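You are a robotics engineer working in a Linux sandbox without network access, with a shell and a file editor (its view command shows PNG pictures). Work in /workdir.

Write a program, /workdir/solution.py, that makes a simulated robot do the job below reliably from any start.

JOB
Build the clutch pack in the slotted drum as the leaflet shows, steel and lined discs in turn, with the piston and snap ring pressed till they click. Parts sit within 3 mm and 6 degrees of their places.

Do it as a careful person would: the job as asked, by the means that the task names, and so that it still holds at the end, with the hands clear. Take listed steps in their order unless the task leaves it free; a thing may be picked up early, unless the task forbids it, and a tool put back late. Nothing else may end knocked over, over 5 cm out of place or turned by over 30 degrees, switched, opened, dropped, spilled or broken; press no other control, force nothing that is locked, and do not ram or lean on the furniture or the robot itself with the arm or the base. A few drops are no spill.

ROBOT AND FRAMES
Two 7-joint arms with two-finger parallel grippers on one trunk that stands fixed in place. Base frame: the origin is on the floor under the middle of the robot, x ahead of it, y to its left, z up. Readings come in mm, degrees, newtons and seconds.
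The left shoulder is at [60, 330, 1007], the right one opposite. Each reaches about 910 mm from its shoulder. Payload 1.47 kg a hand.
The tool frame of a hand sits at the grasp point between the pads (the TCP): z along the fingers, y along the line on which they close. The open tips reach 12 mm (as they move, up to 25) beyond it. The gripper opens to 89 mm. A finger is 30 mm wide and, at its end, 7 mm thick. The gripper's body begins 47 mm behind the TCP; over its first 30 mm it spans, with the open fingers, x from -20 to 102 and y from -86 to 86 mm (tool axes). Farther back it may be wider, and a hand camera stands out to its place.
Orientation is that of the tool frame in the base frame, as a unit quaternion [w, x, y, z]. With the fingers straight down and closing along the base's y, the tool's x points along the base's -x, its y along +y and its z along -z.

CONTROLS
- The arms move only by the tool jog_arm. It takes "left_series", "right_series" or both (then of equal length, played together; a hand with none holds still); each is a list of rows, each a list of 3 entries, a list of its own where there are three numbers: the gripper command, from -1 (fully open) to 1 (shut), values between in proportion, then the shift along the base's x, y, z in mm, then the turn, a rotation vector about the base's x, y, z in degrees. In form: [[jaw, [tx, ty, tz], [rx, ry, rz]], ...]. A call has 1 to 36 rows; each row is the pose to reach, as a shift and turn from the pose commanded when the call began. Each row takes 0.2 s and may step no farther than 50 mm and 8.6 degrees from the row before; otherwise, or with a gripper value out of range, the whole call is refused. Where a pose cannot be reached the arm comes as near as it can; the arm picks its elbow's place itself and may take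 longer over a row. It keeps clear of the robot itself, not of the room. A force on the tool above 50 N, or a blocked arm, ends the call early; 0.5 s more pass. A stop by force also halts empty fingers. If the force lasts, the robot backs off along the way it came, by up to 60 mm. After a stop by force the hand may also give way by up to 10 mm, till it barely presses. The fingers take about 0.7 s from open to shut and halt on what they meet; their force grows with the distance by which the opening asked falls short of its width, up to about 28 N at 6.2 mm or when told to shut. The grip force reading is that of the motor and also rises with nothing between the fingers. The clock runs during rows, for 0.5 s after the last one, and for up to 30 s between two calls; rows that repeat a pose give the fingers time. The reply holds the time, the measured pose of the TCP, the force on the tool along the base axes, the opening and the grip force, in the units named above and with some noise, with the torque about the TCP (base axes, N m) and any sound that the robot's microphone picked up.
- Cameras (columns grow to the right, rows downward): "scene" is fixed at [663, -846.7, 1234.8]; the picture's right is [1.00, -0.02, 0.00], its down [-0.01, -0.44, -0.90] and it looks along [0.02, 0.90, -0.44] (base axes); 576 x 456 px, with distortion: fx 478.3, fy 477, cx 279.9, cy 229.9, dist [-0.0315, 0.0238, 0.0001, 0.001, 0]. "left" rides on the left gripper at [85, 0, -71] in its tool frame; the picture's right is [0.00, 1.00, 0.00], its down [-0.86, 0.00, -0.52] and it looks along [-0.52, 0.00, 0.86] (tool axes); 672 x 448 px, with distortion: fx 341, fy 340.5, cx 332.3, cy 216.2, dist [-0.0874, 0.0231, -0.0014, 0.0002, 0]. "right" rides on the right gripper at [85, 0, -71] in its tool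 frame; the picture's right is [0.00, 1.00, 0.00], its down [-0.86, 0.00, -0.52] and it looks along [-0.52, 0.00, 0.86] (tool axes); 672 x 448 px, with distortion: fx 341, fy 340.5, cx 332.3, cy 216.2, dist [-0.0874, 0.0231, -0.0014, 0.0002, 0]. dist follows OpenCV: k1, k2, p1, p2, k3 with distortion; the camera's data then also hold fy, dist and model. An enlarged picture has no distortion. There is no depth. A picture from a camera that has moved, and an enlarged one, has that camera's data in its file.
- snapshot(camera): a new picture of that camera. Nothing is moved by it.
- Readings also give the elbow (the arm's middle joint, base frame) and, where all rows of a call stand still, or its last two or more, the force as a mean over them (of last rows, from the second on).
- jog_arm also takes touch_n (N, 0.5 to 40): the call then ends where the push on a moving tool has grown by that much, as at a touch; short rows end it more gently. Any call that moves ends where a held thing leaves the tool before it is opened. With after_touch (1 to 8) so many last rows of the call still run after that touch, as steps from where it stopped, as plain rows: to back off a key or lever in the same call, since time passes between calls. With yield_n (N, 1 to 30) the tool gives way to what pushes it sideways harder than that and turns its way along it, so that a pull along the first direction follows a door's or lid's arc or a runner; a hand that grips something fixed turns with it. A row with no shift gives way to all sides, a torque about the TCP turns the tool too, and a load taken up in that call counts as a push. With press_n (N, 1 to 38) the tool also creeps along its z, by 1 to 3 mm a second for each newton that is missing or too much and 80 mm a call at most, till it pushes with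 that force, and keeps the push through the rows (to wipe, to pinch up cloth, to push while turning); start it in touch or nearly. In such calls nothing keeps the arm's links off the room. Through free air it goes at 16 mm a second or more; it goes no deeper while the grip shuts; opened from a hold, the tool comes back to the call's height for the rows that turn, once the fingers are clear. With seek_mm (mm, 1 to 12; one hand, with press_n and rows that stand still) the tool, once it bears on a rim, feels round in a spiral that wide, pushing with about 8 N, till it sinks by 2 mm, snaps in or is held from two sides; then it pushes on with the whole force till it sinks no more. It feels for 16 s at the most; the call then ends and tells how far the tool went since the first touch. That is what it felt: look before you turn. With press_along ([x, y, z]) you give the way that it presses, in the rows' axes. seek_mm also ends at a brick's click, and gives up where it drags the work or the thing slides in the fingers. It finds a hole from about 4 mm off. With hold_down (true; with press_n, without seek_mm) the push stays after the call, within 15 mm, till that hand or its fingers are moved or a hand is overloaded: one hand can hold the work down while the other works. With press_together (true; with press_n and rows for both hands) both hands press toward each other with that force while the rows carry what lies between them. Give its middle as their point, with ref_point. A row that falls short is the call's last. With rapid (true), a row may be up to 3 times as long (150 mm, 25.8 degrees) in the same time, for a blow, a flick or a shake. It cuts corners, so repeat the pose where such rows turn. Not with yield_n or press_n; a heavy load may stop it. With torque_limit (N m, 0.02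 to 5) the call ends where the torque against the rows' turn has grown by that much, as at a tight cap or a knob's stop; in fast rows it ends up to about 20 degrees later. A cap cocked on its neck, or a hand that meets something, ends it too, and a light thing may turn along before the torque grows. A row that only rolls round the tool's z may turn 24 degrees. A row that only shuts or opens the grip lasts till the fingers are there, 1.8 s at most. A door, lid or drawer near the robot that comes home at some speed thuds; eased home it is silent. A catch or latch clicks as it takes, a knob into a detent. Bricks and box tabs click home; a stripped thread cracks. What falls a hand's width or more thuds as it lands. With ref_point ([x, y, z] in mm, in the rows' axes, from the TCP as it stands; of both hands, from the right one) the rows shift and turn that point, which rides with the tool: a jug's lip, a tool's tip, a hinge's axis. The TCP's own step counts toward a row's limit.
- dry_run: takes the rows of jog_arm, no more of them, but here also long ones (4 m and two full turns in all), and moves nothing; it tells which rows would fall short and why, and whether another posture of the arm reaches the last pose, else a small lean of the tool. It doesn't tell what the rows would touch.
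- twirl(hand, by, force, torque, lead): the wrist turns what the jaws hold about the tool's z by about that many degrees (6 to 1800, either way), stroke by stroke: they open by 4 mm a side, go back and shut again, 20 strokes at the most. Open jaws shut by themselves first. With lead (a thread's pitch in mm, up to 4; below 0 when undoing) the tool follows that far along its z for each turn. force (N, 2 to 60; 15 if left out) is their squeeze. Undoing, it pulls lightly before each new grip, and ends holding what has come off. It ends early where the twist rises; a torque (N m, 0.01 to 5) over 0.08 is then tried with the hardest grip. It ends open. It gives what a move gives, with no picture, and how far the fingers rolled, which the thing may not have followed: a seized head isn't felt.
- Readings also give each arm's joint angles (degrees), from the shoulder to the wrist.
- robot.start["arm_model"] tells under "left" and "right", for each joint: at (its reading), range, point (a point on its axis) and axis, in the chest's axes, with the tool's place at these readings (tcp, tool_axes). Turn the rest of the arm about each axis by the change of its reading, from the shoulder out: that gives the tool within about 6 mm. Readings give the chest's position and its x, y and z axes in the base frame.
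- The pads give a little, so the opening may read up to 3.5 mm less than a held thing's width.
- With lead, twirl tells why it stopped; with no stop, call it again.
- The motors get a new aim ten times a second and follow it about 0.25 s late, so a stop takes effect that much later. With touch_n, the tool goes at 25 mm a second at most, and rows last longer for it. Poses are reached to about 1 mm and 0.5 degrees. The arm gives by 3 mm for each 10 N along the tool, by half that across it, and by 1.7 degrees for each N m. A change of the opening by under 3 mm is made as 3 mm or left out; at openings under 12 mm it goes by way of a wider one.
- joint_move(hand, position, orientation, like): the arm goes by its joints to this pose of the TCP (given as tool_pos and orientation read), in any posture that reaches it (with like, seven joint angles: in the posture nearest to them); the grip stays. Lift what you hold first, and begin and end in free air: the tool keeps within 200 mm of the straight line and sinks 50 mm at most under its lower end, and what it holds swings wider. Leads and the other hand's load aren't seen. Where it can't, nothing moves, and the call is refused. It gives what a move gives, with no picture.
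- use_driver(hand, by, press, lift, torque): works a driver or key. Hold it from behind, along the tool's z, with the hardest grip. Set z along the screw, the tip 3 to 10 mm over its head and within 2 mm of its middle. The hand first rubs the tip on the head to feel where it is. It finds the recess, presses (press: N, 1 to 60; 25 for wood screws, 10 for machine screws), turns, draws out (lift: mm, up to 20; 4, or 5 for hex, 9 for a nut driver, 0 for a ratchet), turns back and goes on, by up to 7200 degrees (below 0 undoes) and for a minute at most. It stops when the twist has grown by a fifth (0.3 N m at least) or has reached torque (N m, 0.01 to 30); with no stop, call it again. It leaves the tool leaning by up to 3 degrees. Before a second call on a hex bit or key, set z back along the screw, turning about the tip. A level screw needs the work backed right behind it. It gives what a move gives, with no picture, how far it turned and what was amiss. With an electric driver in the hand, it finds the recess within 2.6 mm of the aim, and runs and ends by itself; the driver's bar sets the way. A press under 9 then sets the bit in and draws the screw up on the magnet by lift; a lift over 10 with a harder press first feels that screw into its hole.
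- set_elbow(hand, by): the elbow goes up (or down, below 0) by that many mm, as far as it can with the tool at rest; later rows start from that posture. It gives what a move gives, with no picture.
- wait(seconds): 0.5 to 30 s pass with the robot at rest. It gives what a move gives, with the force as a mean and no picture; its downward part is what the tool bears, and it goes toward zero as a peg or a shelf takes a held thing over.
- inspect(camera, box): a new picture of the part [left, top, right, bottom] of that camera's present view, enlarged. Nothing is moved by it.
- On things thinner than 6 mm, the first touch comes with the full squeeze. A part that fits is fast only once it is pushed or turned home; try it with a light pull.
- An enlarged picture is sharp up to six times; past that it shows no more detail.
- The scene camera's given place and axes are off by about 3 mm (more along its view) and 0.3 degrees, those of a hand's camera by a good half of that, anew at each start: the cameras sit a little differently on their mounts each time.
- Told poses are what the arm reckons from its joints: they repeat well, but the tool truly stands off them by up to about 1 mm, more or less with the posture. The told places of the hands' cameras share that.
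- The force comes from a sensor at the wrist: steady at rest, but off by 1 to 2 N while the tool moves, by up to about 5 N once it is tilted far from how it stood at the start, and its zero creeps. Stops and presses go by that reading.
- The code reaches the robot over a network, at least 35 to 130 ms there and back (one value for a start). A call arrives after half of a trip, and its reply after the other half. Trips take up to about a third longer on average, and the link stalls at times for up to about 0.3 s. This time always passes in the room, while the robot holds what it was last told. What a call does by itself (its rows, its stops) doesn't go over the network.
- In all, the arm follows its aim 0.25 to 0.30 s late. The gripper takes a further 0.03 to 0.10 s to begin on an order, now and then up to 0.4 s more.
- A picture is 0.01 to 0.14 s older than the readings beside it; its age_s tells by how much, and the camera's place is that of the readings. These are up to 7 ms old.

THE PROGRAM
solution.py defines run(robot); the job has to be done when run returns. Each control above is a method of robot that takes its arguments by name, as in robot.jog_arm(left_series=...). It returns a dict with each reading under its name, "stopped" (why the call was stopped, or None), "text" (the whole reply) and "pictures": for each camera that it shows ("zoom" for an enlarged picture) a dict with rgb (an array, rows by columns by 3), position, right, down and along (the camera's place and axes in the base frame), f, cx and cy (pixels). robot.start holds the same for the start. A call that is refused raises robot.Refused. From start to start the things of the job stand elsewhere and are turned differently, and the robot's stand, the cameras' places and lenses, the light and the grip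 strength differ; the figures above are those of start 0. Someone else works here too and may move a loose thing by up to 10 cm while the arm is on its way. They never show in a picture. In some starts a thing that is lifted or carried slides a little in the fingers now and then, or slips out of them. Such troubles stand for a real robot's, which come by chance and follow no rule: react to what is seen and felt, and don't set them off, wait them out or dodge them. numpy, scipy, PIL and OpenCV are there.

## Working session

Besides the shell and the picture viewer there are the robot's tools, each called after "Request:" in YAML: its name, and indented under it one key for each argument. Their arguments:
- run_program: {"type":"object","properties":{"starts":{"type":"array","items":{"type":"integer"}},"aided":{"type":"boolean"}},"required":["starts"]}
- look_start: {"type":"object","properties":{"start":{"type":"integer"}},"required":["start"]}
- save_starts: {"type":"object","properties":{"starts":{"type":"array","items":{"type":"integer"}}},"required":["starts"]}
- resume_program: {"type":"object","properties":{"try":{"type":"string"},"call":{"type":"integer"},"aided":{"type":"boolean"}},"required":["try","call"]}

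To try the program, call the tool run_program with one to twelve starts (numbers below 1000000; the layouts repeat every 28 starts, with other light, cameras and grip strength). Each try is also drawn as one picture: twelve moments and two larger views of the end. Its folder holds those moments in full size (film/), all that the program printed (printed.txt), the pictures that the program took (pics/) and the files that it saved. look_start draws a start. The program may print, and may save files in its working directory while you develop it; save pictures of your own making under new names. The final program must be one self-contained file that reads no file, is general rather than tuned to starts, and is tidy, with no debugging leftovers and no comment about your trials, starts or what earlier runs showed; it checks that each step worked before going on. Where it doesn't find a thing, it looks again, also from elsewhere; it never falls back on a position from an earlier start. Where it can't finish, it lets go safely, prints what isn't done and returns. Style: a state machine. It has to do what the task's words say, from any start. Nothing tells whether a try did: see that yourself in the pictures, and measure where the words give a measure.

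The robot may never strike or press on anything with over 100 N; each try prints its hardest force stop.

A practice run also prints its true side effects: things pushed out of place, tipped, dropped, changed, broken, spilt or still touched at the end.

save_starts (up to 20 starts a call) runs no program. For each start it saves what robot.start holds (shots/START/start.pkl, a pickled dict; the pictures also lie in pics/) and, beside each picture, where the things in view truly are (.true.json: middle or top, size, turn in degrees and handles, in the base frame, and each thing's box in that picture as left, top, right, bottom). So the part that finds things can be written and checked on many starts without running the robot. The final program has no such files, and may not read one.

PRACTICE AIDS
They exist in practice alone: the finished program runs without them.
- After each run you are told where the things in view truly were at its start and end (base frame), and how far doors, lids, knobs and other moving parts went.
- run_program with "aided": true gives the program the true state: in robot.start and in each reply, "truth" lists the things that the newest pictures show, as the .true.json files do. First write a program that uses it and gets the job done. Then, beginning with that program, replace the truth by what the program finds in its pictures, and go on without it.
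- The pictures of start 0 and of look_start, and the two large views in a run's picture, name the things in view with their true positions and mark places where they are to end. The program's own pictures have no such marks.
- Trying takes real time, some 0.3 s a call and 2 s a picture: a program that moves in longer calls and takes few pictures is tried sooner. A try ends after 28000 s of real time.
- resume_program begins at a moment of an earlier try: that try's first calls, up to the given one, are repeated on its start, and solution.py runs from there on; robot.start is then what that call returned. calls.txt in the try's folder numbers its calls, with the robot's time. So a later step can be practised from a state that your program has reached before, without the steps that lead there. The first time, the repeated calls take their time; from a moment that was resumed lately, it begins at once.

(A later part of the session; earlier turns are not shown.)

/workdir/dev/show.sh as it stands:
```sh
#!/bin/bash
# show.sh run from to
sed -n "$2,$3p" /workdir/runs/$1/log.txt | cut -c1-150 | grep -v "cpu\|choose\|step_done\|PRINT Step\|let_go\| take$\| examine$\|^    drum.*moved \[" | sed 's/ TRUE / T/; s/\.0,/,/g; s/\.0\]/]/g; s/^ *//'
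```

Request:
run_program:
  starts: [0,1,4,5,6,9]
  aided: true

```text
start 0: the program ran to its end; ended at 986 s after 666 calls; force stops 0; side effects: none; picture: runs/035_start0/film.png
truly, at the start (base frame, mm): return spring pack middle [591.0, 77.0, 766.0], turned -91.0 degrees; needle thrust race middle [590.0, 8.0, 764.0], turned -90.0 degrees; lugged steel disc middle [606.0, 198.0, 763.0], turned -65.0 degrees; lined disc middle [643.0, -90.0, 763.0], turned -87.0 degrees; lugged steel disc middle [765.0, 189.0, 763.0], turned -65.0 degrees; lined disc middle [759.0, -98.0, 763.0], turned -100.0 degrees; lugged steel disc middle [620.0, 330.0, 763.0], turned -54.0 degrees; lined disc middle [644.0, -202.0, 760.0], turned -85.0 degrees; lugged steel disc middle [755.0, 330.0, 763.0], turned -62.0 degrees; lined disc middle [755.0, -230.0, 763.0], turned -92.0 degrees; thick backing disc middle [598.0, 470.0, 764.0], turned -57.0 degrees; splined hub middle [677.0, -329.0, 776.0], turned 40.0 degrees; apply piston middle [713.0, 430.0, 769.0], turned -125.0 degrees; snap ring middle [620.0, -360.0, 767.0], turned -89.0 degrees
truly, at the end (base frame, mm): return spring pack middle [745.0, 51.0, 789.0], turned -89.0 degrees; needle thrust race middle [745.0, 50.0, 796.0], turned -35.0 degrees; lugged steel disc middle [745.0, 50.0, 803.0], turned -91.0 degrees; lined disc middle [744.0, 50.0, 805.0], turned -33.0 degrees; lugged steel disc middle [745.0, 50.0, 798.0], turned -91.0 degrees; lined disc middle [744.0, 50.0, 801.0], turned -93.0 degrees; lugged steel disc middle [745.0, 50.0, 813.0], turned -91.0 degrees; lined disc middle [744.0, 50.0, 810.0], turned -153.0 degrees; lugged steel disc middle [745.0, 50.0, 808.0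], turned -91.0 degrees; lined disc middle [744.0, 50.0, 815.0], turned -93.0 degrees; thick backing disc middle [745.0, 51.0, 818.0], turned -151.0 degrees; splined hub middle [744.0, 50.0, 814.0], turned 59.0 degrees; apply piston middle [745.0, 50.0, 788.0], turned -168.0 degrees; snap ring middle [745.0, 51.0, 822.0], turned -92.0 degrees

start 1: the program ran to its end; ended at 743 s after 361 calls; force stops 0; side effects: none; picture: runs/035_start1/film.png
truly, at the start (base frame, mm): return spring pack middle [590.0, 88.0, 766.0], turned -90.0 degrees; needle thrust race middle [590.0, 8.0, 764.0], turned -90.0 degrees; lugged steel disc middle [620.0, 200.0, 763.0], turned -57.0 degrees; lined disc middle [627.0, -90.0, 763.0], turned -91.0 degrees; lugged steel disc middle [765.0, 186.0, 763.0], turned -62.0 degrees; lined disc middle [753.0, -119.0, 763.0], turned -93.0 degrees; lugged steel disc middle [619.0, 330.0, 770.0], turned -55.0 degrees; lined disc middle [619.0, -204.0, 763.0], turned -88.0 degrees; lugged steel disc middle [755.0, 330.0, 763.0], turned -62.0 degrees; lined disc middle [753.0, -240.0, 763.0], turned -96.0 degrees; thick backing disc middle [602.0, 477.0, 762.0], turned -58.0 degrees; splined hub middle [750.0, -393.0, 778.0], turned 28.0 degrees; apply piston middle [576.0, 328.0, 770.0], turned 151.0 degrees; snap ring middle [617.0, -322.0, 760.0], turned -91.0 degrees; slotted drum middle [745.0, 50.0, 791.0], turned -90.0 degrees
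truly, at the end (base frame, mm): return spring pack middle [744.0, 51.0, 789.0], turned -84.0 degrees; needle thrust race middle [590.0, 8.0, 764.0], turned -90.0 degrees; lugged steel disc middle [620.0, 200.0, 763.0], turned -57.0 degrees; lined disc middle [627.0, -90.0, 763.0], turned -91.0 degrees; lugged steel disc middle [765.0, 186.0, 763.0], turned -62.0 degrees; lined disc middle [753.0, -119.0, 763.0], turned -93.0 degrees; lugged steel disc middle [620.0, 330.0, 763.0], turned -54.0 degrees; lined disc middle [619.0, -204.0, 763.0], turned -88.0 degrees; lugged steel disc middle [755.0, 330.0, 763.0], turned -62.0 degrees; lined disc middle [753.0, -240.0, 763.0], turned -96.0 degrees; thick backing disc middle [602.0, 477.0, 762.0], turned -58.0 degrees; splined hub middle [754.0, -360.0, 778.0], turned 24.0 degrees; apply piston middle [745.0, 50.0, 788.0], turned 121.0 degrees; snap ring middle [617.0, -322.0, 760.0], turned -91.0 degrees
Not done: spring pack, thrust race, steel disc, lined disc, steel disc, lined disc, steel disc, lined disc, steel disc, lined disc, backing disc, hub, snap ring.

start 4: the program ran to its end; ended at 957 s after 664 calls; force stops 0; side effects: none; picture: runs/035_start4/film.png
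truly, at the start (base frame, mm): return spring pack middle [590.0, -12.0, 766.0], turned -90.0 degrees; needle thrust race middle [590.0, -92.0, 764.0], turned -90.0 degrees; lugged steel disc middle [620.0, 100.0, 763.0], turned -57.0 degrees; lined disc middle [620.0, -200.0, 763.0], turned -87.0 degrees; lugged steel disc middle [777.0, 81.0, 761.0], turned -62.0 degrees; lined disc middle [753.0, -212.0, 763.0], turned -90.0 degrees; lugged steel disc middle [620.0, 228.0, 763.0], turned -52.0 degrees; lined disc middle [624.0, -346.0, 763.0], turned -83.0 degrees; lugged steel disc middle [772.0, 239.0, 763.0], turned -62.0 degrees; lined disc middle [757.0, -354.0, 763.0], turned -94.0 degrees; thick backing disc middle [633.0, 370.0, 764.0], turned -65.0 degrees; splined hub middle [628.0, -192.0, 781.0], turned -172.0 degrees; apply piston middle [651.0, 255.0, 773.0], turned 13.0 degrees; snap ring middle [612.0, -459.0, 763.0], turned -89.0 degrees; slotted drum middle [745.0, -50.0, 791.0], turned -90.0 degrees
truly, at the end (base frame, mm): return spring pack middle [745.0, -49.0, 789.0], turned -98.0 degrees; needle thrust race middle [745.0, -50.0, 796.0], turned -152.0 degrees; lugged steel disc middle [745.0, -50.0, 803.0], turned -35.0 degrees; lined disc middle [744.0, -50.0, 815.0], turned -97.0 degrees; lugged steel disc middle [744.0, -50.0, 798.0], turned -35.0 degrees; lined disc middle [744.0, -50.0, 801.0], turned -97.0 degrees; lugged steel disc middle [745.0, -50.0, 813.0], turned -95.0 degrees; lined disc middle [745.0, -50.0, 810.0], turned -67.0 degrees; lugged steel disc middle [745.0, -50.0, 808.0], turned -35.0 degrees; lined disc middle [744.0, -50.0, 805.0], turned -97.0 degrees; thick backing disc middle [745.0, -50.0, 818.0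], turned -95.0 degrees; splined hub middle [744.0, -50.0, 814.0], turned -155.0 degrees; apply piston middle [745.0, -50.0, 788.0], turned -12.0 degrees; snap ring middle [745.0, -49.0, 822.0], turned -93.0 degrees

start 5: the program ran to its end; ended at 1108 s after 735 calls; force stops 0; side effects: none; picture: runs/035_start5/film.png
truly, at the start (base frame, mm): return spring pack middle [590.0, 36.0, 766.0], turned -94.0 degrees; needle thrust race middle [590.0, -42.0, 764.0], turned -90.0 degrees; lugged steel disc middle [620.0, 150.0, 763.0], turned -57.0 degrees; lined disc middle [624.0, -160.0, 763.0], turned -92.0 degrees; lugged steel disc middle [773.0, 131.0, 761.0], turned -61.0 degrees; lined disc middle [755.0, -150.0, 763.0], turned -95.0 degrees; lugged steel disc middle [618.0, 279.0, 763.0], turned -53.0 degrees; lined disc middle [619.0, -272.0, 763.0], turned -90.0 degrees; lugged steel disc middle [755.0, 280.0, 763.0], turned -62.0 degrees; lined disc middle [750.0, -313.0, 762.0], turned -99.0 degrees; thick backing disc middle [621.0, 426.0, 764.0], turned -60.0 degrees; splined hub middle [625.0, -471.0, 775.0], turned -111.0 degrees; apply piston middle [630.0, 271.0, 773.0], turned -159.0 degrees; snap ring middle [622.0, -423.0, 773.0], turned -90.0 degrees; slotted drum middle [745.0, 0.0, 791.0], turned -90.0 degrees
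truly, at the end (base frame, mm): return spring pack middle [746.0, -1.0, 789.0], turned -95.0 degrees; needle thrust race middle [745.0, 0.0, 796.0], turned -28.0 degrees; lugged steel disc middle [745.0, 0.0, 803.0], turned -90.0 degrees; lined disc middle [745.0, -2.0, 805.0], turned -90.0 degrees; lugged steel disc middle [745.0, -1.0, 798.0], turned -30.0 degrees; lined disc middle [745.0, 1.0, 801.0], turned -90.0 degrees; lugged steel disc middle [745.0, 0.0, 813.0], turned -90.0 degrees; lined disc middle [744.0, 0.0, 810.0], turned -88.0 degrees; lugged steel disc middle [745.0, -1.0, 808.0], turned -90.0 degrees; lined disc middle [744.0, 0.0, 815.0], turned -90.0 degrees; thick backing disc middle [716.0, 46.0, 799.0], turned -39.0 degrees; splined hub middle [754.0, -410.0, 778.0], turned -96.0 degrees; apply piston middle [745.0, 0.0, 788.0], turned -178.0 degrees; snap ring middle [622.0, -421.0, 763.0], turned -90.0 degrees
Not done: backing disc, hub, snap ring.

start 6: the program ran to its end; ended at 911 s after 643 calls; force stops 0; side effects: none; picture: runs/035_start6/film.png
truly, at the start (base frame, mm): return spring pack middle [590.0, -12.0, 766.0], turned -90.0 degrees; needle thrust race middle [590.0, -92.0, 764.0], turned -90.0 degrees; lugged steel disc middle [619.0, 101.0, 763.0], turned -58.0 degrees; lined disc middle [620.0, -200.0, 763.0], turned -87.0 degrees; lugged steel disc middle [774.0, 86.0, 761.0], turned -68.0 degrees; lined disc middle [755.0, -200.0, 763.0], turned -95.0 degrees; lugged steel disc middle [622.0, 227.0, 763.0], turned -51.0 degrees; lined disc middle [613.0, -337.0, 763.0], turned -86.0 degrees; lugged steel disc middle [755.0, 230.0, 763.0], turned -62.0 degrees; lined disc middle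 [754.0, -338.0, 763.0], turned -87.0 degrees; thick backing disc middle [628.0, 372.0, 764.0], turned -58.0 degrees; splined hub middle [746.0, -447.0, 778.0], turned -140.0 degrees; apply piston middle [627.0, 277.0, 772.0], turned 149.0 degrees; snap ring middle [619.0, -467.0, 763.0], turned -84.0 degrees; slotted drum middle [745.0, -50.0, 791.0], turned -90.0 degrees
truly, at the end (base frame, mm): return spring pack middle [745.0, -51.0, 789.0], turned -90.0 degrees; needle thrust race middle [745.0, -49.0, 796.0], turned -147.0 degrees; lugged steel disc middle [745.0, -50.0, 803.0], turned -30.0 degrees; lined disc middle [745.0, -50.0, 805.0], turned -90.0 degrees; lugged steel disc middle [745.0, -50.0, 798.0], turned -30.0 degrees; lined disc middle [745.0, -50.0, 801.0], turned -91.0 degrees; lugged steel disc middle [745.0, -50.0, 813.0], turned -91.0 degrees; lined disc middle [745.0, -50.0, 815.0], turned -60.0 degrees; lugged steel disc middle [745.0, -50.0, 808.0], turned -90.0 degrees; lined disc middle [745.0, -50.0, 810.0], turned -60.0 degrees; thick backing disc middle [745.0, -50.0, 818.0], turned -90.0 degrees; splined hub middle [745.0, -50.0, 814.0], turned -90.0 degrees; apply piston middle [745.0, -50.0, 788.0], turned 126.0 degrees; snap ring middle [745.0, -50.0, 822.0], turned -90.0 degrees

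start 9: the program ran to its end; ended at 785 s after 368 calls; force stops 0; side effects: none; picture: runs/035_start9/film.png
truly, at the start (base frame, mm): return spring pack middle [590.0, -21.0, 766.0], turned -90.0 degrees; needle thrust race middle [590.0, -92.0, 764.0], turned -90.0 degrees; lugged steel disc middle [603.0, 101.0, 763.0], turned -57.0 degrees; lined disc middle [620.0, -200.0, 763.0], turned -87.0 degrees; lugged steel disc middle [745.0, 124.0, 762.0], turned -82.0 degrees; lined disc middle [757.0, -210.0, 763.0], turned -101.0 degrees; lugged steel disc middle [620.0, 230.0, 763.0], turned -54.0 degrees; lined disc middle [628.0, -336.0, 763.0], turned -83.0 degrees; lugged steel disc middle [767.0, 273.0, 764.0], turned -61.0 degrees; lined disc middle [747.0, -327.0, 763.0], turned -89.0 degrees; thick backing disc middle [620.0, 360.0, 764.0], turned -60.0 degrees; splined hub middle [760.0, -459.0, 778.0], turned 18.0 degrees; apply piston middle [857.0, 282.0, 762.0], turned -160.0 degrees; snap ring middle [622.0, -458.0, 763.0], turned -93.0 degrees
truly, at the end (base frame, mm): return spring pack middle [745.0, -50.0, 789.0], turned -89.0 degrees; needle thrust race middle [590.0, -92.0, 764.0], turned -90.0 degrees; lugged steel disc middle [603.0, 101.0, 763.0], turned -57.0 degrees; lined disc middle [620.0, -200.0, 763.0], turned -87.0 degrees; lugged steel disc middle [745.0, 124.0, 762.0], turned -82.0 degrees; lined disc middle [757.0, -210.0, 763.0], turned -101.0 degrees; lugged steel disc middle [620.0, 230.0, 763.0], turned -54.0 degrees; lined disc middle [628.0, -336.0, 763.0], turned -83.0 degrees; lugged steel disc middle [766.0, 272.0, 761.0], turned -60.0 degrees; lined disc middle [747.0, -327.0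, 763.0], turned -89.0 degrees; thick backing disc middle [620.0, 360.0, 764.0], turned -60.0 degrees; splined hub middle [755.0, -460.0, 778.0], turned 15.0 degrees; apply piston middle [745.0, -50.0, 788.0], turned 171.0 degrees; snap ring middle [622.0, -458.0, 763.0], turned -93.0 degrees
Not done: spring pack, thrust race, steel disc, lined disc, steel disc, lined disc, steel disc, lined disc, steel disc, lined disc, backing disc, hub, snap ring.
```

```bash
cd /workdir && bash dev/show.sh 035_start1 1 400 | cut -c1-200 | head -120
```

```text
#0 t=0 prepare
#2 l 600.2 445.9 1030.3 F -0.4 0.0 0.3 w 88.8 g 0.1 
[array([0.8, 0.9, 0.3]), array([-1.2, -0.2, -0.2])]
#6 t=8 survey
drum True [(array([744.4,  50.9, 826.2]), -90.1), (array([745.2,  49.4, 827. ]), -89.9)] 0.01
pist[-171,280,-48]t14s0.74 snap[-128,-372,-66]t6s0.76 back[-142,428,-63]t7s0.74 spri[-155,39,-57]t3s0.73 stee[-125,151,-64]t1s0.71 line[-118,-139,
piston [573.8 328.7 777.5] t13.6 y-0.0 s0.74 T[576, 328, 770] t14 y151 err [-0.1  0.8 -1.3] l lean 9 depth 12 w34 cost 2.7 dir -0
#40 l touch_n 566.2 327.9 790.6 F -0.3 -0.1 0.1 w 42.1 g 0.1 
#41 l 566.2 328.0 790.8 F -0.2 0.1 0.2 w 33.6 g 27.8 
held [0.5 0.3 0.1] [-0.3 -0.8  0.1] s0.75 tilt 14.1 yaw -0.0 T[576, 328, 797] t14 y151 err [-0.3  0.5 -0.5]
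joints None
#43 t=101 carry
held [-0.3  0.3  0.2] [-0.3 -0.5  0.1] s0.76 tilt 0.1 yaw -29.9 T[744, 50, 850] t0 y122 err [-0.6  0.3 -0.9]
drop 0.0 dir -30 to [741.3  52.2 810.5]
#45 t=106 lower
#47 l touch_n 740.9 51.3 858.5 F -0.2 0.1 -1.0 w 33.6 g 27.4 
#52 l 741.0 51.9 856.2 F 1.0 1.5 -1.9 w 33.6 g 28.4 
#53 l 741.0 51.9 856.2 F 1.2 2.0 -1.4 w 33.6 g 27.5 
#54 l 741.1 52.0 856.1 F 0.5 1.4 -0.6 w 33.6 g 27.6 
#55 l 741.2 52.0 855.2 F -0.7 1.4 0.2 w 33.6 g 27.8 
#56 l 741.6 52.5 853.7 F -0.9 0.1 -1.0 w 33.6 g 28.0 
#58 l 740.7 52.6 850.4 F 1.3 -1.3 -1.4 w 33.6 g 27.8 
#59 l 741.2 52.6 848.6 F 0.4 -0.6 -0.5 w 33.6 g 27.9 
#60 l 741.4 52.1 846.6 F -0.1 -0.2 -1.2 w 33.6 g 28.2 
#65 l 741.5 52.4 836.7 F -0.7 0.0 -0.8 w 33.6 g 27.6 
#67 l 741.2 52.3 832.5 F -0.3 0.1 -1.6 w 33.6 g 28.4 
#78 l 741.4 52.1 812.5 F -0.6 0.1 1.0 w 33.6 g 27.9 
#79 l 741.5 52.1 811.6 F -0.2 0.0 2.5 w 33.6 g 27.6 
#85 l 741.4 52.1 811.4 F -0.3 0.3 0.1 w 39.1 g 0.1 
#86 t=144 check
#87 l 741.7 51.9 866.3 F -0.5 -0.1 0.1 w 88.8 g 0.0 
seen piston [744.9  50.6 797.6] t0.3 y-90.1 s0.74 [ 0.4 -0.   1.4] T[745, 50, 789] t0 y121 err [-0.1  0.6 -0.4]
#90 t=147 press
#92 l touch_n 751.9 47.2 824.0 F -0.3 0.0 0.0 w 23.7 g 0.1 
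#96 l 752.2 47.1 822.0 F -0.6 0.0 2.9 w 23.7 g 0.1 
#97 l 752.2 47.0 821.9 F -0.5 0.7 3.9 w 23.7 g 0.3 
#98 l 752.2 47.1 821.9 F -0.5 -0.2 4.6 w 23.7 g 0.5 
#99 l 752.2 47.1 821.9 F -1.7 0.2 7.0 w 23.7 g 0.0 
#100 l 752.2 47.0 821.9 F -2.6 1.2 9.6 w 23.7 g 0.0 
#101 l 752.0 47.0 821.9 F -0.3 0.3 9.9 w 23.7 g 0.3 
#102 l 752.0 47.0 821.9 F -0.7 0.6 11.0 w 23.7 g 0.2 
#103 l 752.1 47.0 821.8 F -3.0 0.6 13.2 w 23.7 g 0.3 
#104 l 752.0 46.9 821.8 F -3.2 1.3 14.5 w 23.7 g 0.1 
#105 l 751.9 47.0 821.8 F -2.2 0.8 16.2 w 23.7 g 0.6 
#106 l 751.9 47.0 821.8 F -1.1 0.1 16.6 w 23.7 g 0.5 
#107 l 751.9 47.1 821.8 F -1.9 0.5 18.3 w 23.9 g 1.1 
#108 l 751.9 47.1 821.7 F -3.0 0.9 19.8 w 23.9 g 1.7 
#109 l 751.6 47.0 821.3 F -1.8 0.7 21.0 w 23.9 g 1.7 
#110 l 751.1 46.8 820.6 F -2.5 1.4 21.8 w 24.4 g 2.2 {'heard': 'snap'}
spring [589.6  88.8 769.2] t1.1 y0.1 s0.73 T[590, 88, 766] t0 y-90 err [-0.5  0.9 -1.3] l lean 15 depth 10 w59 cost 6.6 dir 0
#119 l touch_n 588.4 89.1 783.6 F -0.4 -0.1 0.0 w 66.7 g 0.0 
#120 l 588.9 89.5 784.1 F -0.5 0.0 0.3 w 58.9 g 27.9 
held [ 0.3  0.2 -0.7] [-0.2 -0.1  0.3] s0.71 tilt 1.1 yaw 0.1 T[590, 89, 794] t0 y-90 err [-0.4  0.6 -1.9]
joints None
#122 t=219 carry
held [0.2 0.5 0.2] [-0.8 -0.7  0.3] s0.69 tilt 0.8 yaw 0.1 T[744, 51, 850] t1 y-90 err [-0.1  0.3 -0.8]
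drop 33.0 dir -1 to [743.8  50.2 840.2]
#124 t=223 lower
#127 l 743.4 50.4 850.4 F -0.3 -0.2 -0.4 w 58.9 g 27.5 
#139 l 743.3 50.6 840.3 F -0.1 -0.1 0.2 w 60.5 g 0.0 
#140 t=238 check
#141 l 743.4 50.6 865.2 F -0.6 0.0 0.2 w 88.3 g 0.1 
seen spring [744.   51.5 790.6] t1.3 y-0.1 s0.76 [-0.7  0.7 -2.5] T[744, 51, 789] t0 y-84 err [-0.1  0.5 -2.9]
#144 t=241 plan_aside
#144 t=241 survey
snap[-128,-372,-66]t6s0.77 back[-143,428,-63]t7s0.73 stee[-125,281,-63]t1s0.70 stee[-125,151,-64]t1s0.69 line[-118,-139,-63]t0s0.68 line[8,-290,-6
#162 t=273 plan_aside
hub [ 750.2 -392.7  795. ] t0.3 y12.6 s0.56 T[750, -393, 778] t0 y28 err [0.3 0.4 0.5] r lean 0 depth 12 w38 cost 0.7 dir -7
#168 r touch_n 750.5 -393.1 807.7 F -0.1 0.2 -0.2 w 46.0 g 0.0 
#169 r 750.5 -393.0 807.7 F 0.2 0.1 -0.1 w 37.3 g 27.8 
held [0.6 0.1 0.9] [-0.  -0.2 -0.9] s0.71 tilt 0.4 yaw 11.9 T[749, -392, 806] t0 y28 err [ 1.9 -0.4  1.1]
joints None
#171 t=307 carry
held [-0.7 -0.3  0.6] [-0.2 -0.1 -1. ] s0.69 tilt 0.1 yaw 59.9 T[589, 87, 855] t0 y76 err [ 1.2 -0.2  1.6]
drop 0.0 dir 41 to [589.9  88.9 806. ]
#173 t=314 lower
#175 r touch_n 590.4 88.8 807.6 F -0.6 -0.5 -0.8 w 37.3 g 27.7 
#176 r 590.3 88.6 806.5 F -0.5 0.2 0.2 w 42.8 g 0.0 
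#177 t=323 survey
snap[-128,-372,-65]t6s0.76 back[-143,428,-62]t7s0.72 stee[-125,281,-63]t1s0.70 stee[-125,151,-64]t2s0.69 line[-118,-139,-64]t1s0.65 stee[21,137,-6
#195 t=350 plan_aside
hub [589.5  87.8 794.7] t1.3 y1.1 s0.54 T[589, 88, 778] t0 y76 err [ 0.2 -0.   0.2] r lean 0 depth 12 w38 cost 0.7 dir 41
#201 r touch_n 590.5 86.9 806.6 F 0.0 0.1 0.1 w 45.5 g 0.0 
#202 r 590.3 87.2 806.9 F -0.4 -0.5 0.4 w 37.5 g 27.7 
held [1.  0.3 1.1] [-0.3 -1.1 -1.2] s0.71 tilt 0.4 yaw 0.1 T[590, 88, 806] t0 y76 err [0.9 0.  1.3]
joints None
#204 t=384 carry
held [0.9 1.2 1.4] [-0.5 -1.2 -0.8] s0.73 tilt 0.4 yaw -49.4 T[755, -359, 856] t0 y26 err [ 1.  -0.4  1.2]
drop 0.0 dir -9 to [ 753.4 -360.2  805.2]
#206 t=391 lower
#208 r touch_n 754.5 -360.6 806.8 F -0.7 0.0 -0.8 w 37.3 g 27.8 
#209 r 753.9 -360.2 805.4 F 0.1 0.0 -0.2 w 43.2 g 0.1 
#210 t=401 survey
snap[-128,-372,-66]t6s0.76 back[-142,428,-62]t7s0.72 stee[-125,281,-63]t1s0.70 stee[-125,151,-64]t1s0.68 line[-118,-139,-64]t1s0.67 line[8,-290,-6
#228 t=428 plan_aside
hub [ 755.  -359.9  795.2] t0.1 y10.4 s0.54 T[755, -360, 778] t0 y25 err [-0.   0.1  0.7] r lean 0 depth 12 w38 cost 0.7 dir 0
#234 r touch_n 755.5 -360.3 807.7 F -0.1 0.1 -0.3 w 46.0 g 0.2 
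#235 r 755.5 -360.4 807.8 F -1.2 0.2 0.2 w 38.0 g 27.8 
held [0.8 0.3 0.8] [0.3 0.1 0.2] s0.71 tilt 0.3 yaw 10.7 T[755, -360, 806] t0 y25 err [1.4 0.2 1.6]
joints None
#237 t=460 carry
held [-0.4 -0.5  0.2] [ 0.2 -0.  -0.2] s0.69 tilt 0.1 yaw 49.6 T[589, 87, 856] t0 y65 err [ 1.4 -0.4  0.5]
drop 0.0 dir 40 to [589.7  88.8 806.4]
#239 t=467 lower
#241 r touch_n 590.4 88.6 807.6 F -0.5 -0.2 -1.6 w 38.0 g 28.3 
#242 r 590.3 88.5 806.7 F 0.0 0.3 -0.5 w 42.3 g 0.1 
#243 t=476 survey
snap[-128,-372,-65]t6s0.77 stee[-125,281,-63]t1s0.71 back[-143,428,-63]t7s0.71 stee[-125,151,-64]t1s0.71 line[-118,-139,-64]t1s0.65 stee[20,137,-6
#261 t=503 plan_aside
hub [589.8  87.8 794.9] t0.4 y-9.7 s0.53 T[590, 88, 778] t0 y65 err [-0.3 -0.2  0.4] r lean 0 depth 12 w38 cost 0.7 dir 40
#267 r touch_n 590.5 87.4 807.1 F 0.0 -0.1 -0.3 w 45.5 g 0.1 
#268 r 590.3 87.7 807.3 F -0.7 0.0 -0.2 w 38.0 g 28.2 
held [ 0.6 -0.   0.8] [ 0.3 -0.4 -0.3] s0.70 tilt 0.4 yaw -9.5 T[590, 88, 806] t0 y65 err [ 1.4 -0.6  1.4]
joints None
#270 t=538 carry
held [0.9 1.1 1.3] [ 0.2 -0.7 -0.3] s0.72 tilt 0.0 yaw -49.8 T[755, -359, 856] t0 y25 err [ 1.8 -0.4  1.2]
drop 0.0 dir 0 to [ 753.5 -359.9  805.4]
#272 t=545 lower
#274 r touch_n 754.6 -360.4 807.2 F -0.3 -0.2 -1.6 w 38.0 g 27.4 
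#275 r 754.7 -360.3 805.3 F -0.1 0.1 -0.5 w 42.3 g 0.1 
```

```bash
cd /workdir && grep -h "seen" runs/035_start*/log.txt | awk '{$1="";print}' | sort | cut -c1-150 | sed 's/ TRUE / T/; s/\.0,/,/g; s/\.0\]/]/g; s/^ *//; s/\[[^]]*\]//'; n=$(grep -n "backin" runs/035_start5/log.txt | sed -n 1p | cut -d: -f1); bash dev/show.sh 035_start5 $((n-2)) $((n+75)) | cut -c1-200
```

```text
None None T t61 y-39 err [ 30.5 -46. 19.8]
backin  t0.8 y-90.5 s0.75 [ 0.3 -0.7 0.1] T[745, 49, 818] t0 y-150 err [-0.1 -0.2 0.3]
backin  t1.9 y-89.7 s0.76 [0.5 0. 0.3] T[745, -50, 818] t0 y-90 err [ 0.4 0.9 -1.3]
backin  t0.4 y-89.7 s0.76 [ 0.5 -0.2 -0.1] T[746, -50, 818] t0 y-90 err [0.1 0.4 0. ]
hub  t0.4 y-79.9 s0.76 [-0.2 0.1 -0.1] T[744, -50, 814] t0 y-155 err [ 0.7 0.3 -0.8]
hub  t0.4 y-74.4 s0.74 [-0.2 0. -0.6] T[745, -50, 814] t0 y-90 err [-0.1 0.6 -0.7]
hub  t0.3 y-76.2 s0.67 [-0.2 -0. 0.5] T[744, 50, 814] t0 y59 err [ 1. -0. 0.9]
lined  t0.8 y-87.5 s0.77 [-1. 0.1 0.3] T[744, 0, 810] t0 y-88 err [0.2 0.6 0.6]
lined  t0.2 y-90.0 s0.81 [-0.5 0.5 0. ] T[744, -49, 815] t0 y-90 err [ 0.3 -0.4 -1.2]
lined  t0.5 y-90.1 s0.88 [-0.6 0.3 0.2] T[744, 0, 815] t0 y-90 err [0.5 0.8 0.3]
lined  t0.5 y-90.1 s0.89 [-0.2 1. -0. ] T[745, 1, 801] t0 y-90 err [ 0.1 0.3 -0.3]
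lined  t0.3 y-90.1 s0.88 [ 0.5 -1.3 -0.2] T[745, 49, 805] t0 y-30 err [ 0.1 -0.9 0.2]
lined  t0.0 y-90.2 s0.87 [ 0.2 0.5 -0.5] T[745, -50, 815] t0 y-60 err [ 0.4 0.8 -1.1]
lined  t0.5 y-90.1 s0.79 [ 0.2 0.5 -0.5] T[745, -50, 801] t0 y-90 err [ 0.4 0.6 -1.5]
lined  t0.4 y-90.0 s0.87 [ 0.3 -1.2 -0. ] T[745, -2, 805] t0 y-90 err [0.5 1.2 0.5]
lined  t0.1 y-89.8 s0.83 [0.1 0.6 0.2] T[745, 50, 815] t0 y-90 err [0.5 0.1 0.1]
lined  t0.3 y-89.8 s0.89 [ 0.7 1.1 -0.3] T[745, -49, 810] t0 y-60 err [ 0.6 -0. -1.3]
lined  t0.1 y-89.6 s0.86 [ 0.9 -0.6 -0.1] T[746, -51, 801] t0 y-90 err [-0.2 0.4 -1.7]
lined  t0.1 y-89.5 s0.84 [ 0.9 -0.5 -0.1] T[746, -51, 805] t0 y-90 err [-0. 0.5 -1. ]
lined  t0.1 y-89.2 s0.84 [ 0.7 -0.9 -0.1] T[746, -51, 805] t0 y-89 err [ 0. 0.4 -0.3]
lined  t0.1 y-89.2 s0.89 [ 1. -0.6 -0.2] T[746, -51, 810] t0 y-59 err [ 0.2 0.6 -0.6]
lined  t0.5 y-89.6 s0.79 [0.9 0. 0.1] T[746, 50, 801] t0 y-90 err [ 0.4 -0.4 -0.4]
lined  t0.3 y-89.9 s0.82 [ 1.3 -0.2 0.4] T[746, 50, 810] t0 y-150 err [ 1. -0.8 0.5]
piston  t0.7 y-90.1 s0.72 [-0.1 0. 1.3] T[745, 50, 789] t0 y-166 err [-0.5 -0.7 0.3]
piston  t0.3 y-90.1 s0.74 [ 0.4 -0. 1.4] T[745, 50, 789] t0 y121 err [-0.1 0.6 -0.4]
piston  t0.4 y-89.9 s0.75 [-0. -0.2 1.1] T[745, -50, 789] t0 y-6 err [ 0.4 0.4 -1.7]
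piston  t1.1 y-89.7 s0.70 [ 0.2 -0.1 0.9] T[745, -50, 789] t0 y126 err [ 0.6 0.6 -0.2]
piston  t0.8 y-90.0 s0.75 [0.1 0.3 1.3] T[745, -50, 789] t0 y171 err [ 0.5 -0.8 -0.1]
piston  t0.6 y-89.7 s0.69 [-0.1 0.3 0.5] T[745, 0, 789] t0 y-178 err [1.2 0.1 0.1]
snap r  t1.3 y-89.3 s0.61 [-0.3 0.2 2.1] T[745, -49, 823] t0 y-89 err [-0.5 -0.4 -0.3]
snap r  t1.3 y-92.7 s0.65 [ 0.4 -0. 3.3] T[745, -49, 823] t0 y-93 err [ 0.2 -0.9 0.3]
snap r  t0.6 y-92.3 s0.80 [ 0.4 -0.2 2.9] T[745, 51, 823] t0 y-92 err [ 0.5 -1.3 1. ]
spring  t1.3 y-0.1 s0.76 [-0.7 0.7 -2.5] T[744, 51, 789] t0 y-84 err [-0.1 0.5 -2.9]
spring  t0.7 y-0.1 s0.77 [-0.5 0.7 -2. ] T[745, 51, 789] t0 y-87 err [-0.9 -0.8 -1.5]
spring  t0.6 y0.1 s0.76 [-0.5 0.6 -1.5] T[744, -49, 789] t0 y-92 err [ 0.7 -0.1 -2.2]
spring  t1.4 y0.3 s0.65 [-0.5 0.3 -1.7] T[745, -51, 789] t0 y-90 err [-0.1 0.9 -1.8]
spring  t0.4 y0.2 s0.78 [-0.4 -0.5 -2.3] T[745, -50, 789] t0 y-89 err [ 0.5 0.4 -1.3]
spring  t2.6 y0.0 s0.70 [ 0.7 -0.6 -1.1] T[746, -1, 789] t0 y-95 err [0.8 0.6 0. ]
steel  t0.5 y-89.8 s0.77 [-0.7 -0.3 -0. ] T[744, -50, 798] t0 y-30 err [ 0.2 0.6 -1.6]
steel  t1.0 y-89.8 s0.78 [-0.6 -0.7 -0.2] T[744, -50, 808] t0 y-30 err [ 0.4 0.3 -2.1]
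steel  t0.5 y-90.0 s0.81 [ 0.3 -0.4 0.3] T[745, 50, 813] t0 y-90 err [-0.3 -1.1 -0.1]
steel  t0.2 y-89.6 s0.77 [-0.2 -0.4 -0.7] T[745, -50, 803] t0 y-30 err [-0.3 -0.1 -1.9]
steel  t0.0 y-90.0 s0.78 [ 0.2 -0.5 -0. ] T[745, 49, 798] t0 y-90 err [-0.2 -0.2 0.1]
steel  t0.7 y-90.6 s0.76 [ 0.2 -0.6 -0.5] T[745, 50, 808] t0 y-90 err [-0.2 -1.2 -0.7]
steel  t0.9 y-89.8 s0.83 [-0.3 -0.3 -0.5] T[745, -50, 813] t0 y-91 err [ 0. 0.4 -0.9]
steel  t0.2 y-89.6 s0.79 [0. 0.5 0. ] T[745, -49, 813] t0 y-90 err [ 0.1 0.3 -2.1]
steel  t0.9 y-89.7 s0.78 [-0.1 0.4 -1. ] T[745, -49, 808] t0 y-90 err [ 0.2 -0. -1.3]
steel  t0.8 y-89.6 s0.77 [ 0. -0.1 0.2] T[745, -50, 803] t0 y-30 err [ 0.2 0.1 -0.4]
steel  t0.8 y-89.8 s0.79 [ 0.3 0.4 -0. ] T[745, -50, 798] t0 y-30 err [0.6 0.8 0.1]
steel  t0.9 y-89.9 s0.75 [ 0.2 -0.3 -0.4] T[745, 50, 803] t0 y-90 err [ 0.9 -0.9 -0.5]
steel  t1.5 y-89.4 s0.73 [-0.3 1.2 -0.9] T[745, 0, 803] t0 y-90 err [ 1.1 0.7 -0.3]
steel  t0.6 y-89.8 s0.80 [ 0.1 -0.2 -0.5] T[745, -1, 798] t0 y-30 err [1.4 0.8 0.3]
steel  t0.2 y-89.8 s0.75 [ 0.2 0.1 -0.5] T[745, 0, 813] t0 y-90 err [ 1.8 -0.1 -0.3]
steel  t1.9 y-89.5 s0.67 [ 0.4 -0.1 -1.1] T[745, -1, 808] t0 y-90 err [ 1.8 0.5 -0.7]
thrust  t1.7 y-79.2 s0.67 [ 0.1 -0.2 -0.7] T[745, 50, 796] t0 y-34 err [-0.4 -1. -0.8]
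thrust  t2.1 y-74.6 s0.74 [-0.1 -0.2 -1.2] T[745, -50, 796] t0 y-150 err [-0.1 -0.1 -2.4]
thrust  t1.0 y-71.8 s0.71 [-0.1 0.2 -0.8] T[745, -50, 796] t0 y-147 err [ 0. 0.5 -1.4]
thrust  t0.7 y-72.9 s0.75 [ 0.2 0.1 -0. ] T[745, 0, 796] t0 y-28 err [ 1.6 -0. 0.6]
backin [621.8 426.7 767.1] t1.3 y0.2 s0.73 T[621, 426, 764] t0 y-60 err [0.8 0.8 1.1] l lean 12 depth 9 w40 cost 2.5 dir 10
#491 l touch_n 617.3 425.3 784.3 F -0.1 0.4 0.0 w 33.6 g 0.0 
#492 l 617.7 425.3 784.4 F 0.2 0.2 -0.3 w 47.5 g 0.1 
held [-2.4  0.1 -8.5] [-3.7 21.8 -0.3] s0.85 tilt 21.3 yaw -0.0 T[619, 427, 784] t21 y-61 err [-0.1  0.1  0. ]
joints None
#494 t=666 carry
NOT HELD T[716, 46, 799] t61 y-39 err [ 30.5 -46.   44.7]
#496 t=673 recover
#497 t=675 check
#498 l 695.7 23.8 883.6 F 0.5 0.8 -0.3 w 88.8 g 0.2 
seen None None T[716, 46, 799] t61 y-39 err [ 30.5 -46.   19.8]
#501 t=677 survey
hub[-119,-476,-36]t19s0.61 snap[-121,-424,-54]t4s0.51
#519 t=704 plan_aside
hub [ 625.  -476.7  790.3] t19.5 y-5.0 s0.61 T[625, -471, 775] t19 y-111 err [ 0.2 -0.2 -0.3] r lean 0 depth 12 w38 cost 0.9 dir -14
#525 r touch_n 624.0 -480.7 801.7 F 0.7 -1.0 -0.7 w 45.6 g 0.1 
#526 r 624.1 -480.7 801.9 F 0.7 -0.4 -0.4 w 37.7 g 28.2 
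held [ 0.9 -0.5  0.5] [-0.9 -0.4  0.8] s0.77 tilt 18.9 yaw -4.2 T[625, -471, 803] t19 y-111 err [ 0.9 -0.2  0.3]
joints None
#528 t=721 carry
held [ 1.4 -0.5  0.8] [-1.  -0.5  0.7] s0.72 tilt 0.3 yaw -10.0 T[754, -409, 857] t1 y-116 err [ 1.1 -0.1  1. ]
drop 0.0 dir -21 to [ 754.  -409.3  806.7]
#530 t=724 lower
#532 r touch_n 753.7 -409.4 807.2 F 0.9 -0.9 -4.3 w 37.7 g 27.8 
#533 r 753.7 -409.4 807.4 F 0.9 -0.7 -0.8 w 43.2 g 0.0 
#534 t=734 survey
snap[-122,-421,-63]t1s0.81 hub[10,-409,-32]t0s0.66
#552 t=761 plan_aside
hub [ 754.5 -409.   795.3] t0.8 y-11.3 s0.66 T[754, -409, 778] t0 y-116 err [0.7 0.1 0.8] r lean 0 depth 12 w38 cost 0.7 dir -11
#558 r touch_n 754.5 -408.7 807.8 F 0.6 -1.2 -0.4 w 45.6 g 0.0 
#559 r 754.4 -408.9 807.9 F 1.2 -0.8 1.3 w 37.7 g 28.0 
held [ 0.6 -0.1 -0.3] [-0.6 -0.1 -0.7] s0.75 tilt 0.6 yaw -12.0 T[754, -409, 806] t0 y-116 err [0.7 0.1 0.4]
joints None
#561 t=777 carry
held [ 1.   0.5 -0.2] [-0.3 -0.   0.2] s0.68 tilt 0.5 yaw 30.9 T[590, 39, 857] t1 y-74 err [0.5 0.9 0.6]
drop 0.0 dir 30 to [590.5  37.5 807.6]
#563 t=784 lower
#565 r touch_n 589.8 37.4 808.1 F 0.6 -0.8 -3.9 w 37.7 g 27.8 
#566 r 590.2 37.7 807.3 F 0.8 -1.3 -0.7 w 43.2 g 0.1 
#567 t=793 survey
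snap[-122,-421,-62]t1s0.83 hub[-155,38,-35]t3s0.46
#586 t=821 plan_aside
hub [590.2  38.2 795.2] t0.5 y0.2 s0.46 T[590, 37, 778] t0 y-75 err [0.3 1.3 0.7] r lean 0 depth 12 w38 cost 0.9 dir 30
#592 r touch_n 590.1 38.2 807.4 F 0.7 -1.0 -0.5 w 45.6 g 0.1 
#593 r 590.2 38.0 807.4 F 0.5 -1.2 -0.4 w 37.7 g 27.4 
held [0.2 0.5 0.1] [ 0.2 -0.4 -0.4] s0.68 tilt 0.7 yaw -0.6 T[589, 38, 806] t0 y-75 err [1.3 1.3 0.9]
joints None
#595 t=841 carry
held [-0.2  0.2 -0.1] [ 0.1 -0.5 -0.4] s0.74 tilt 0.2 yaw -39.9 T[754, -410, 857] t1 y-115 err [ 0.8 -0.   0.6]
drop 0.0 dir -10 to [ 755.4 -410.2  807.5]
#597 t=848 lower
#599 r touch_n 755.6 -409.9 807.8 F 0.9 -1.0 -4.1 w 37.7 g 27.6 
#600 r 755.7 -409.9 808.0 F 0.6 -1.3 -1.2 w 43.2 g 0.0 
#601 t=857 survey
snap[-122,-421,-63]t0s0.82 hub[10,-410,-32]t0s0.64
#619 t=885 plan_aside
```

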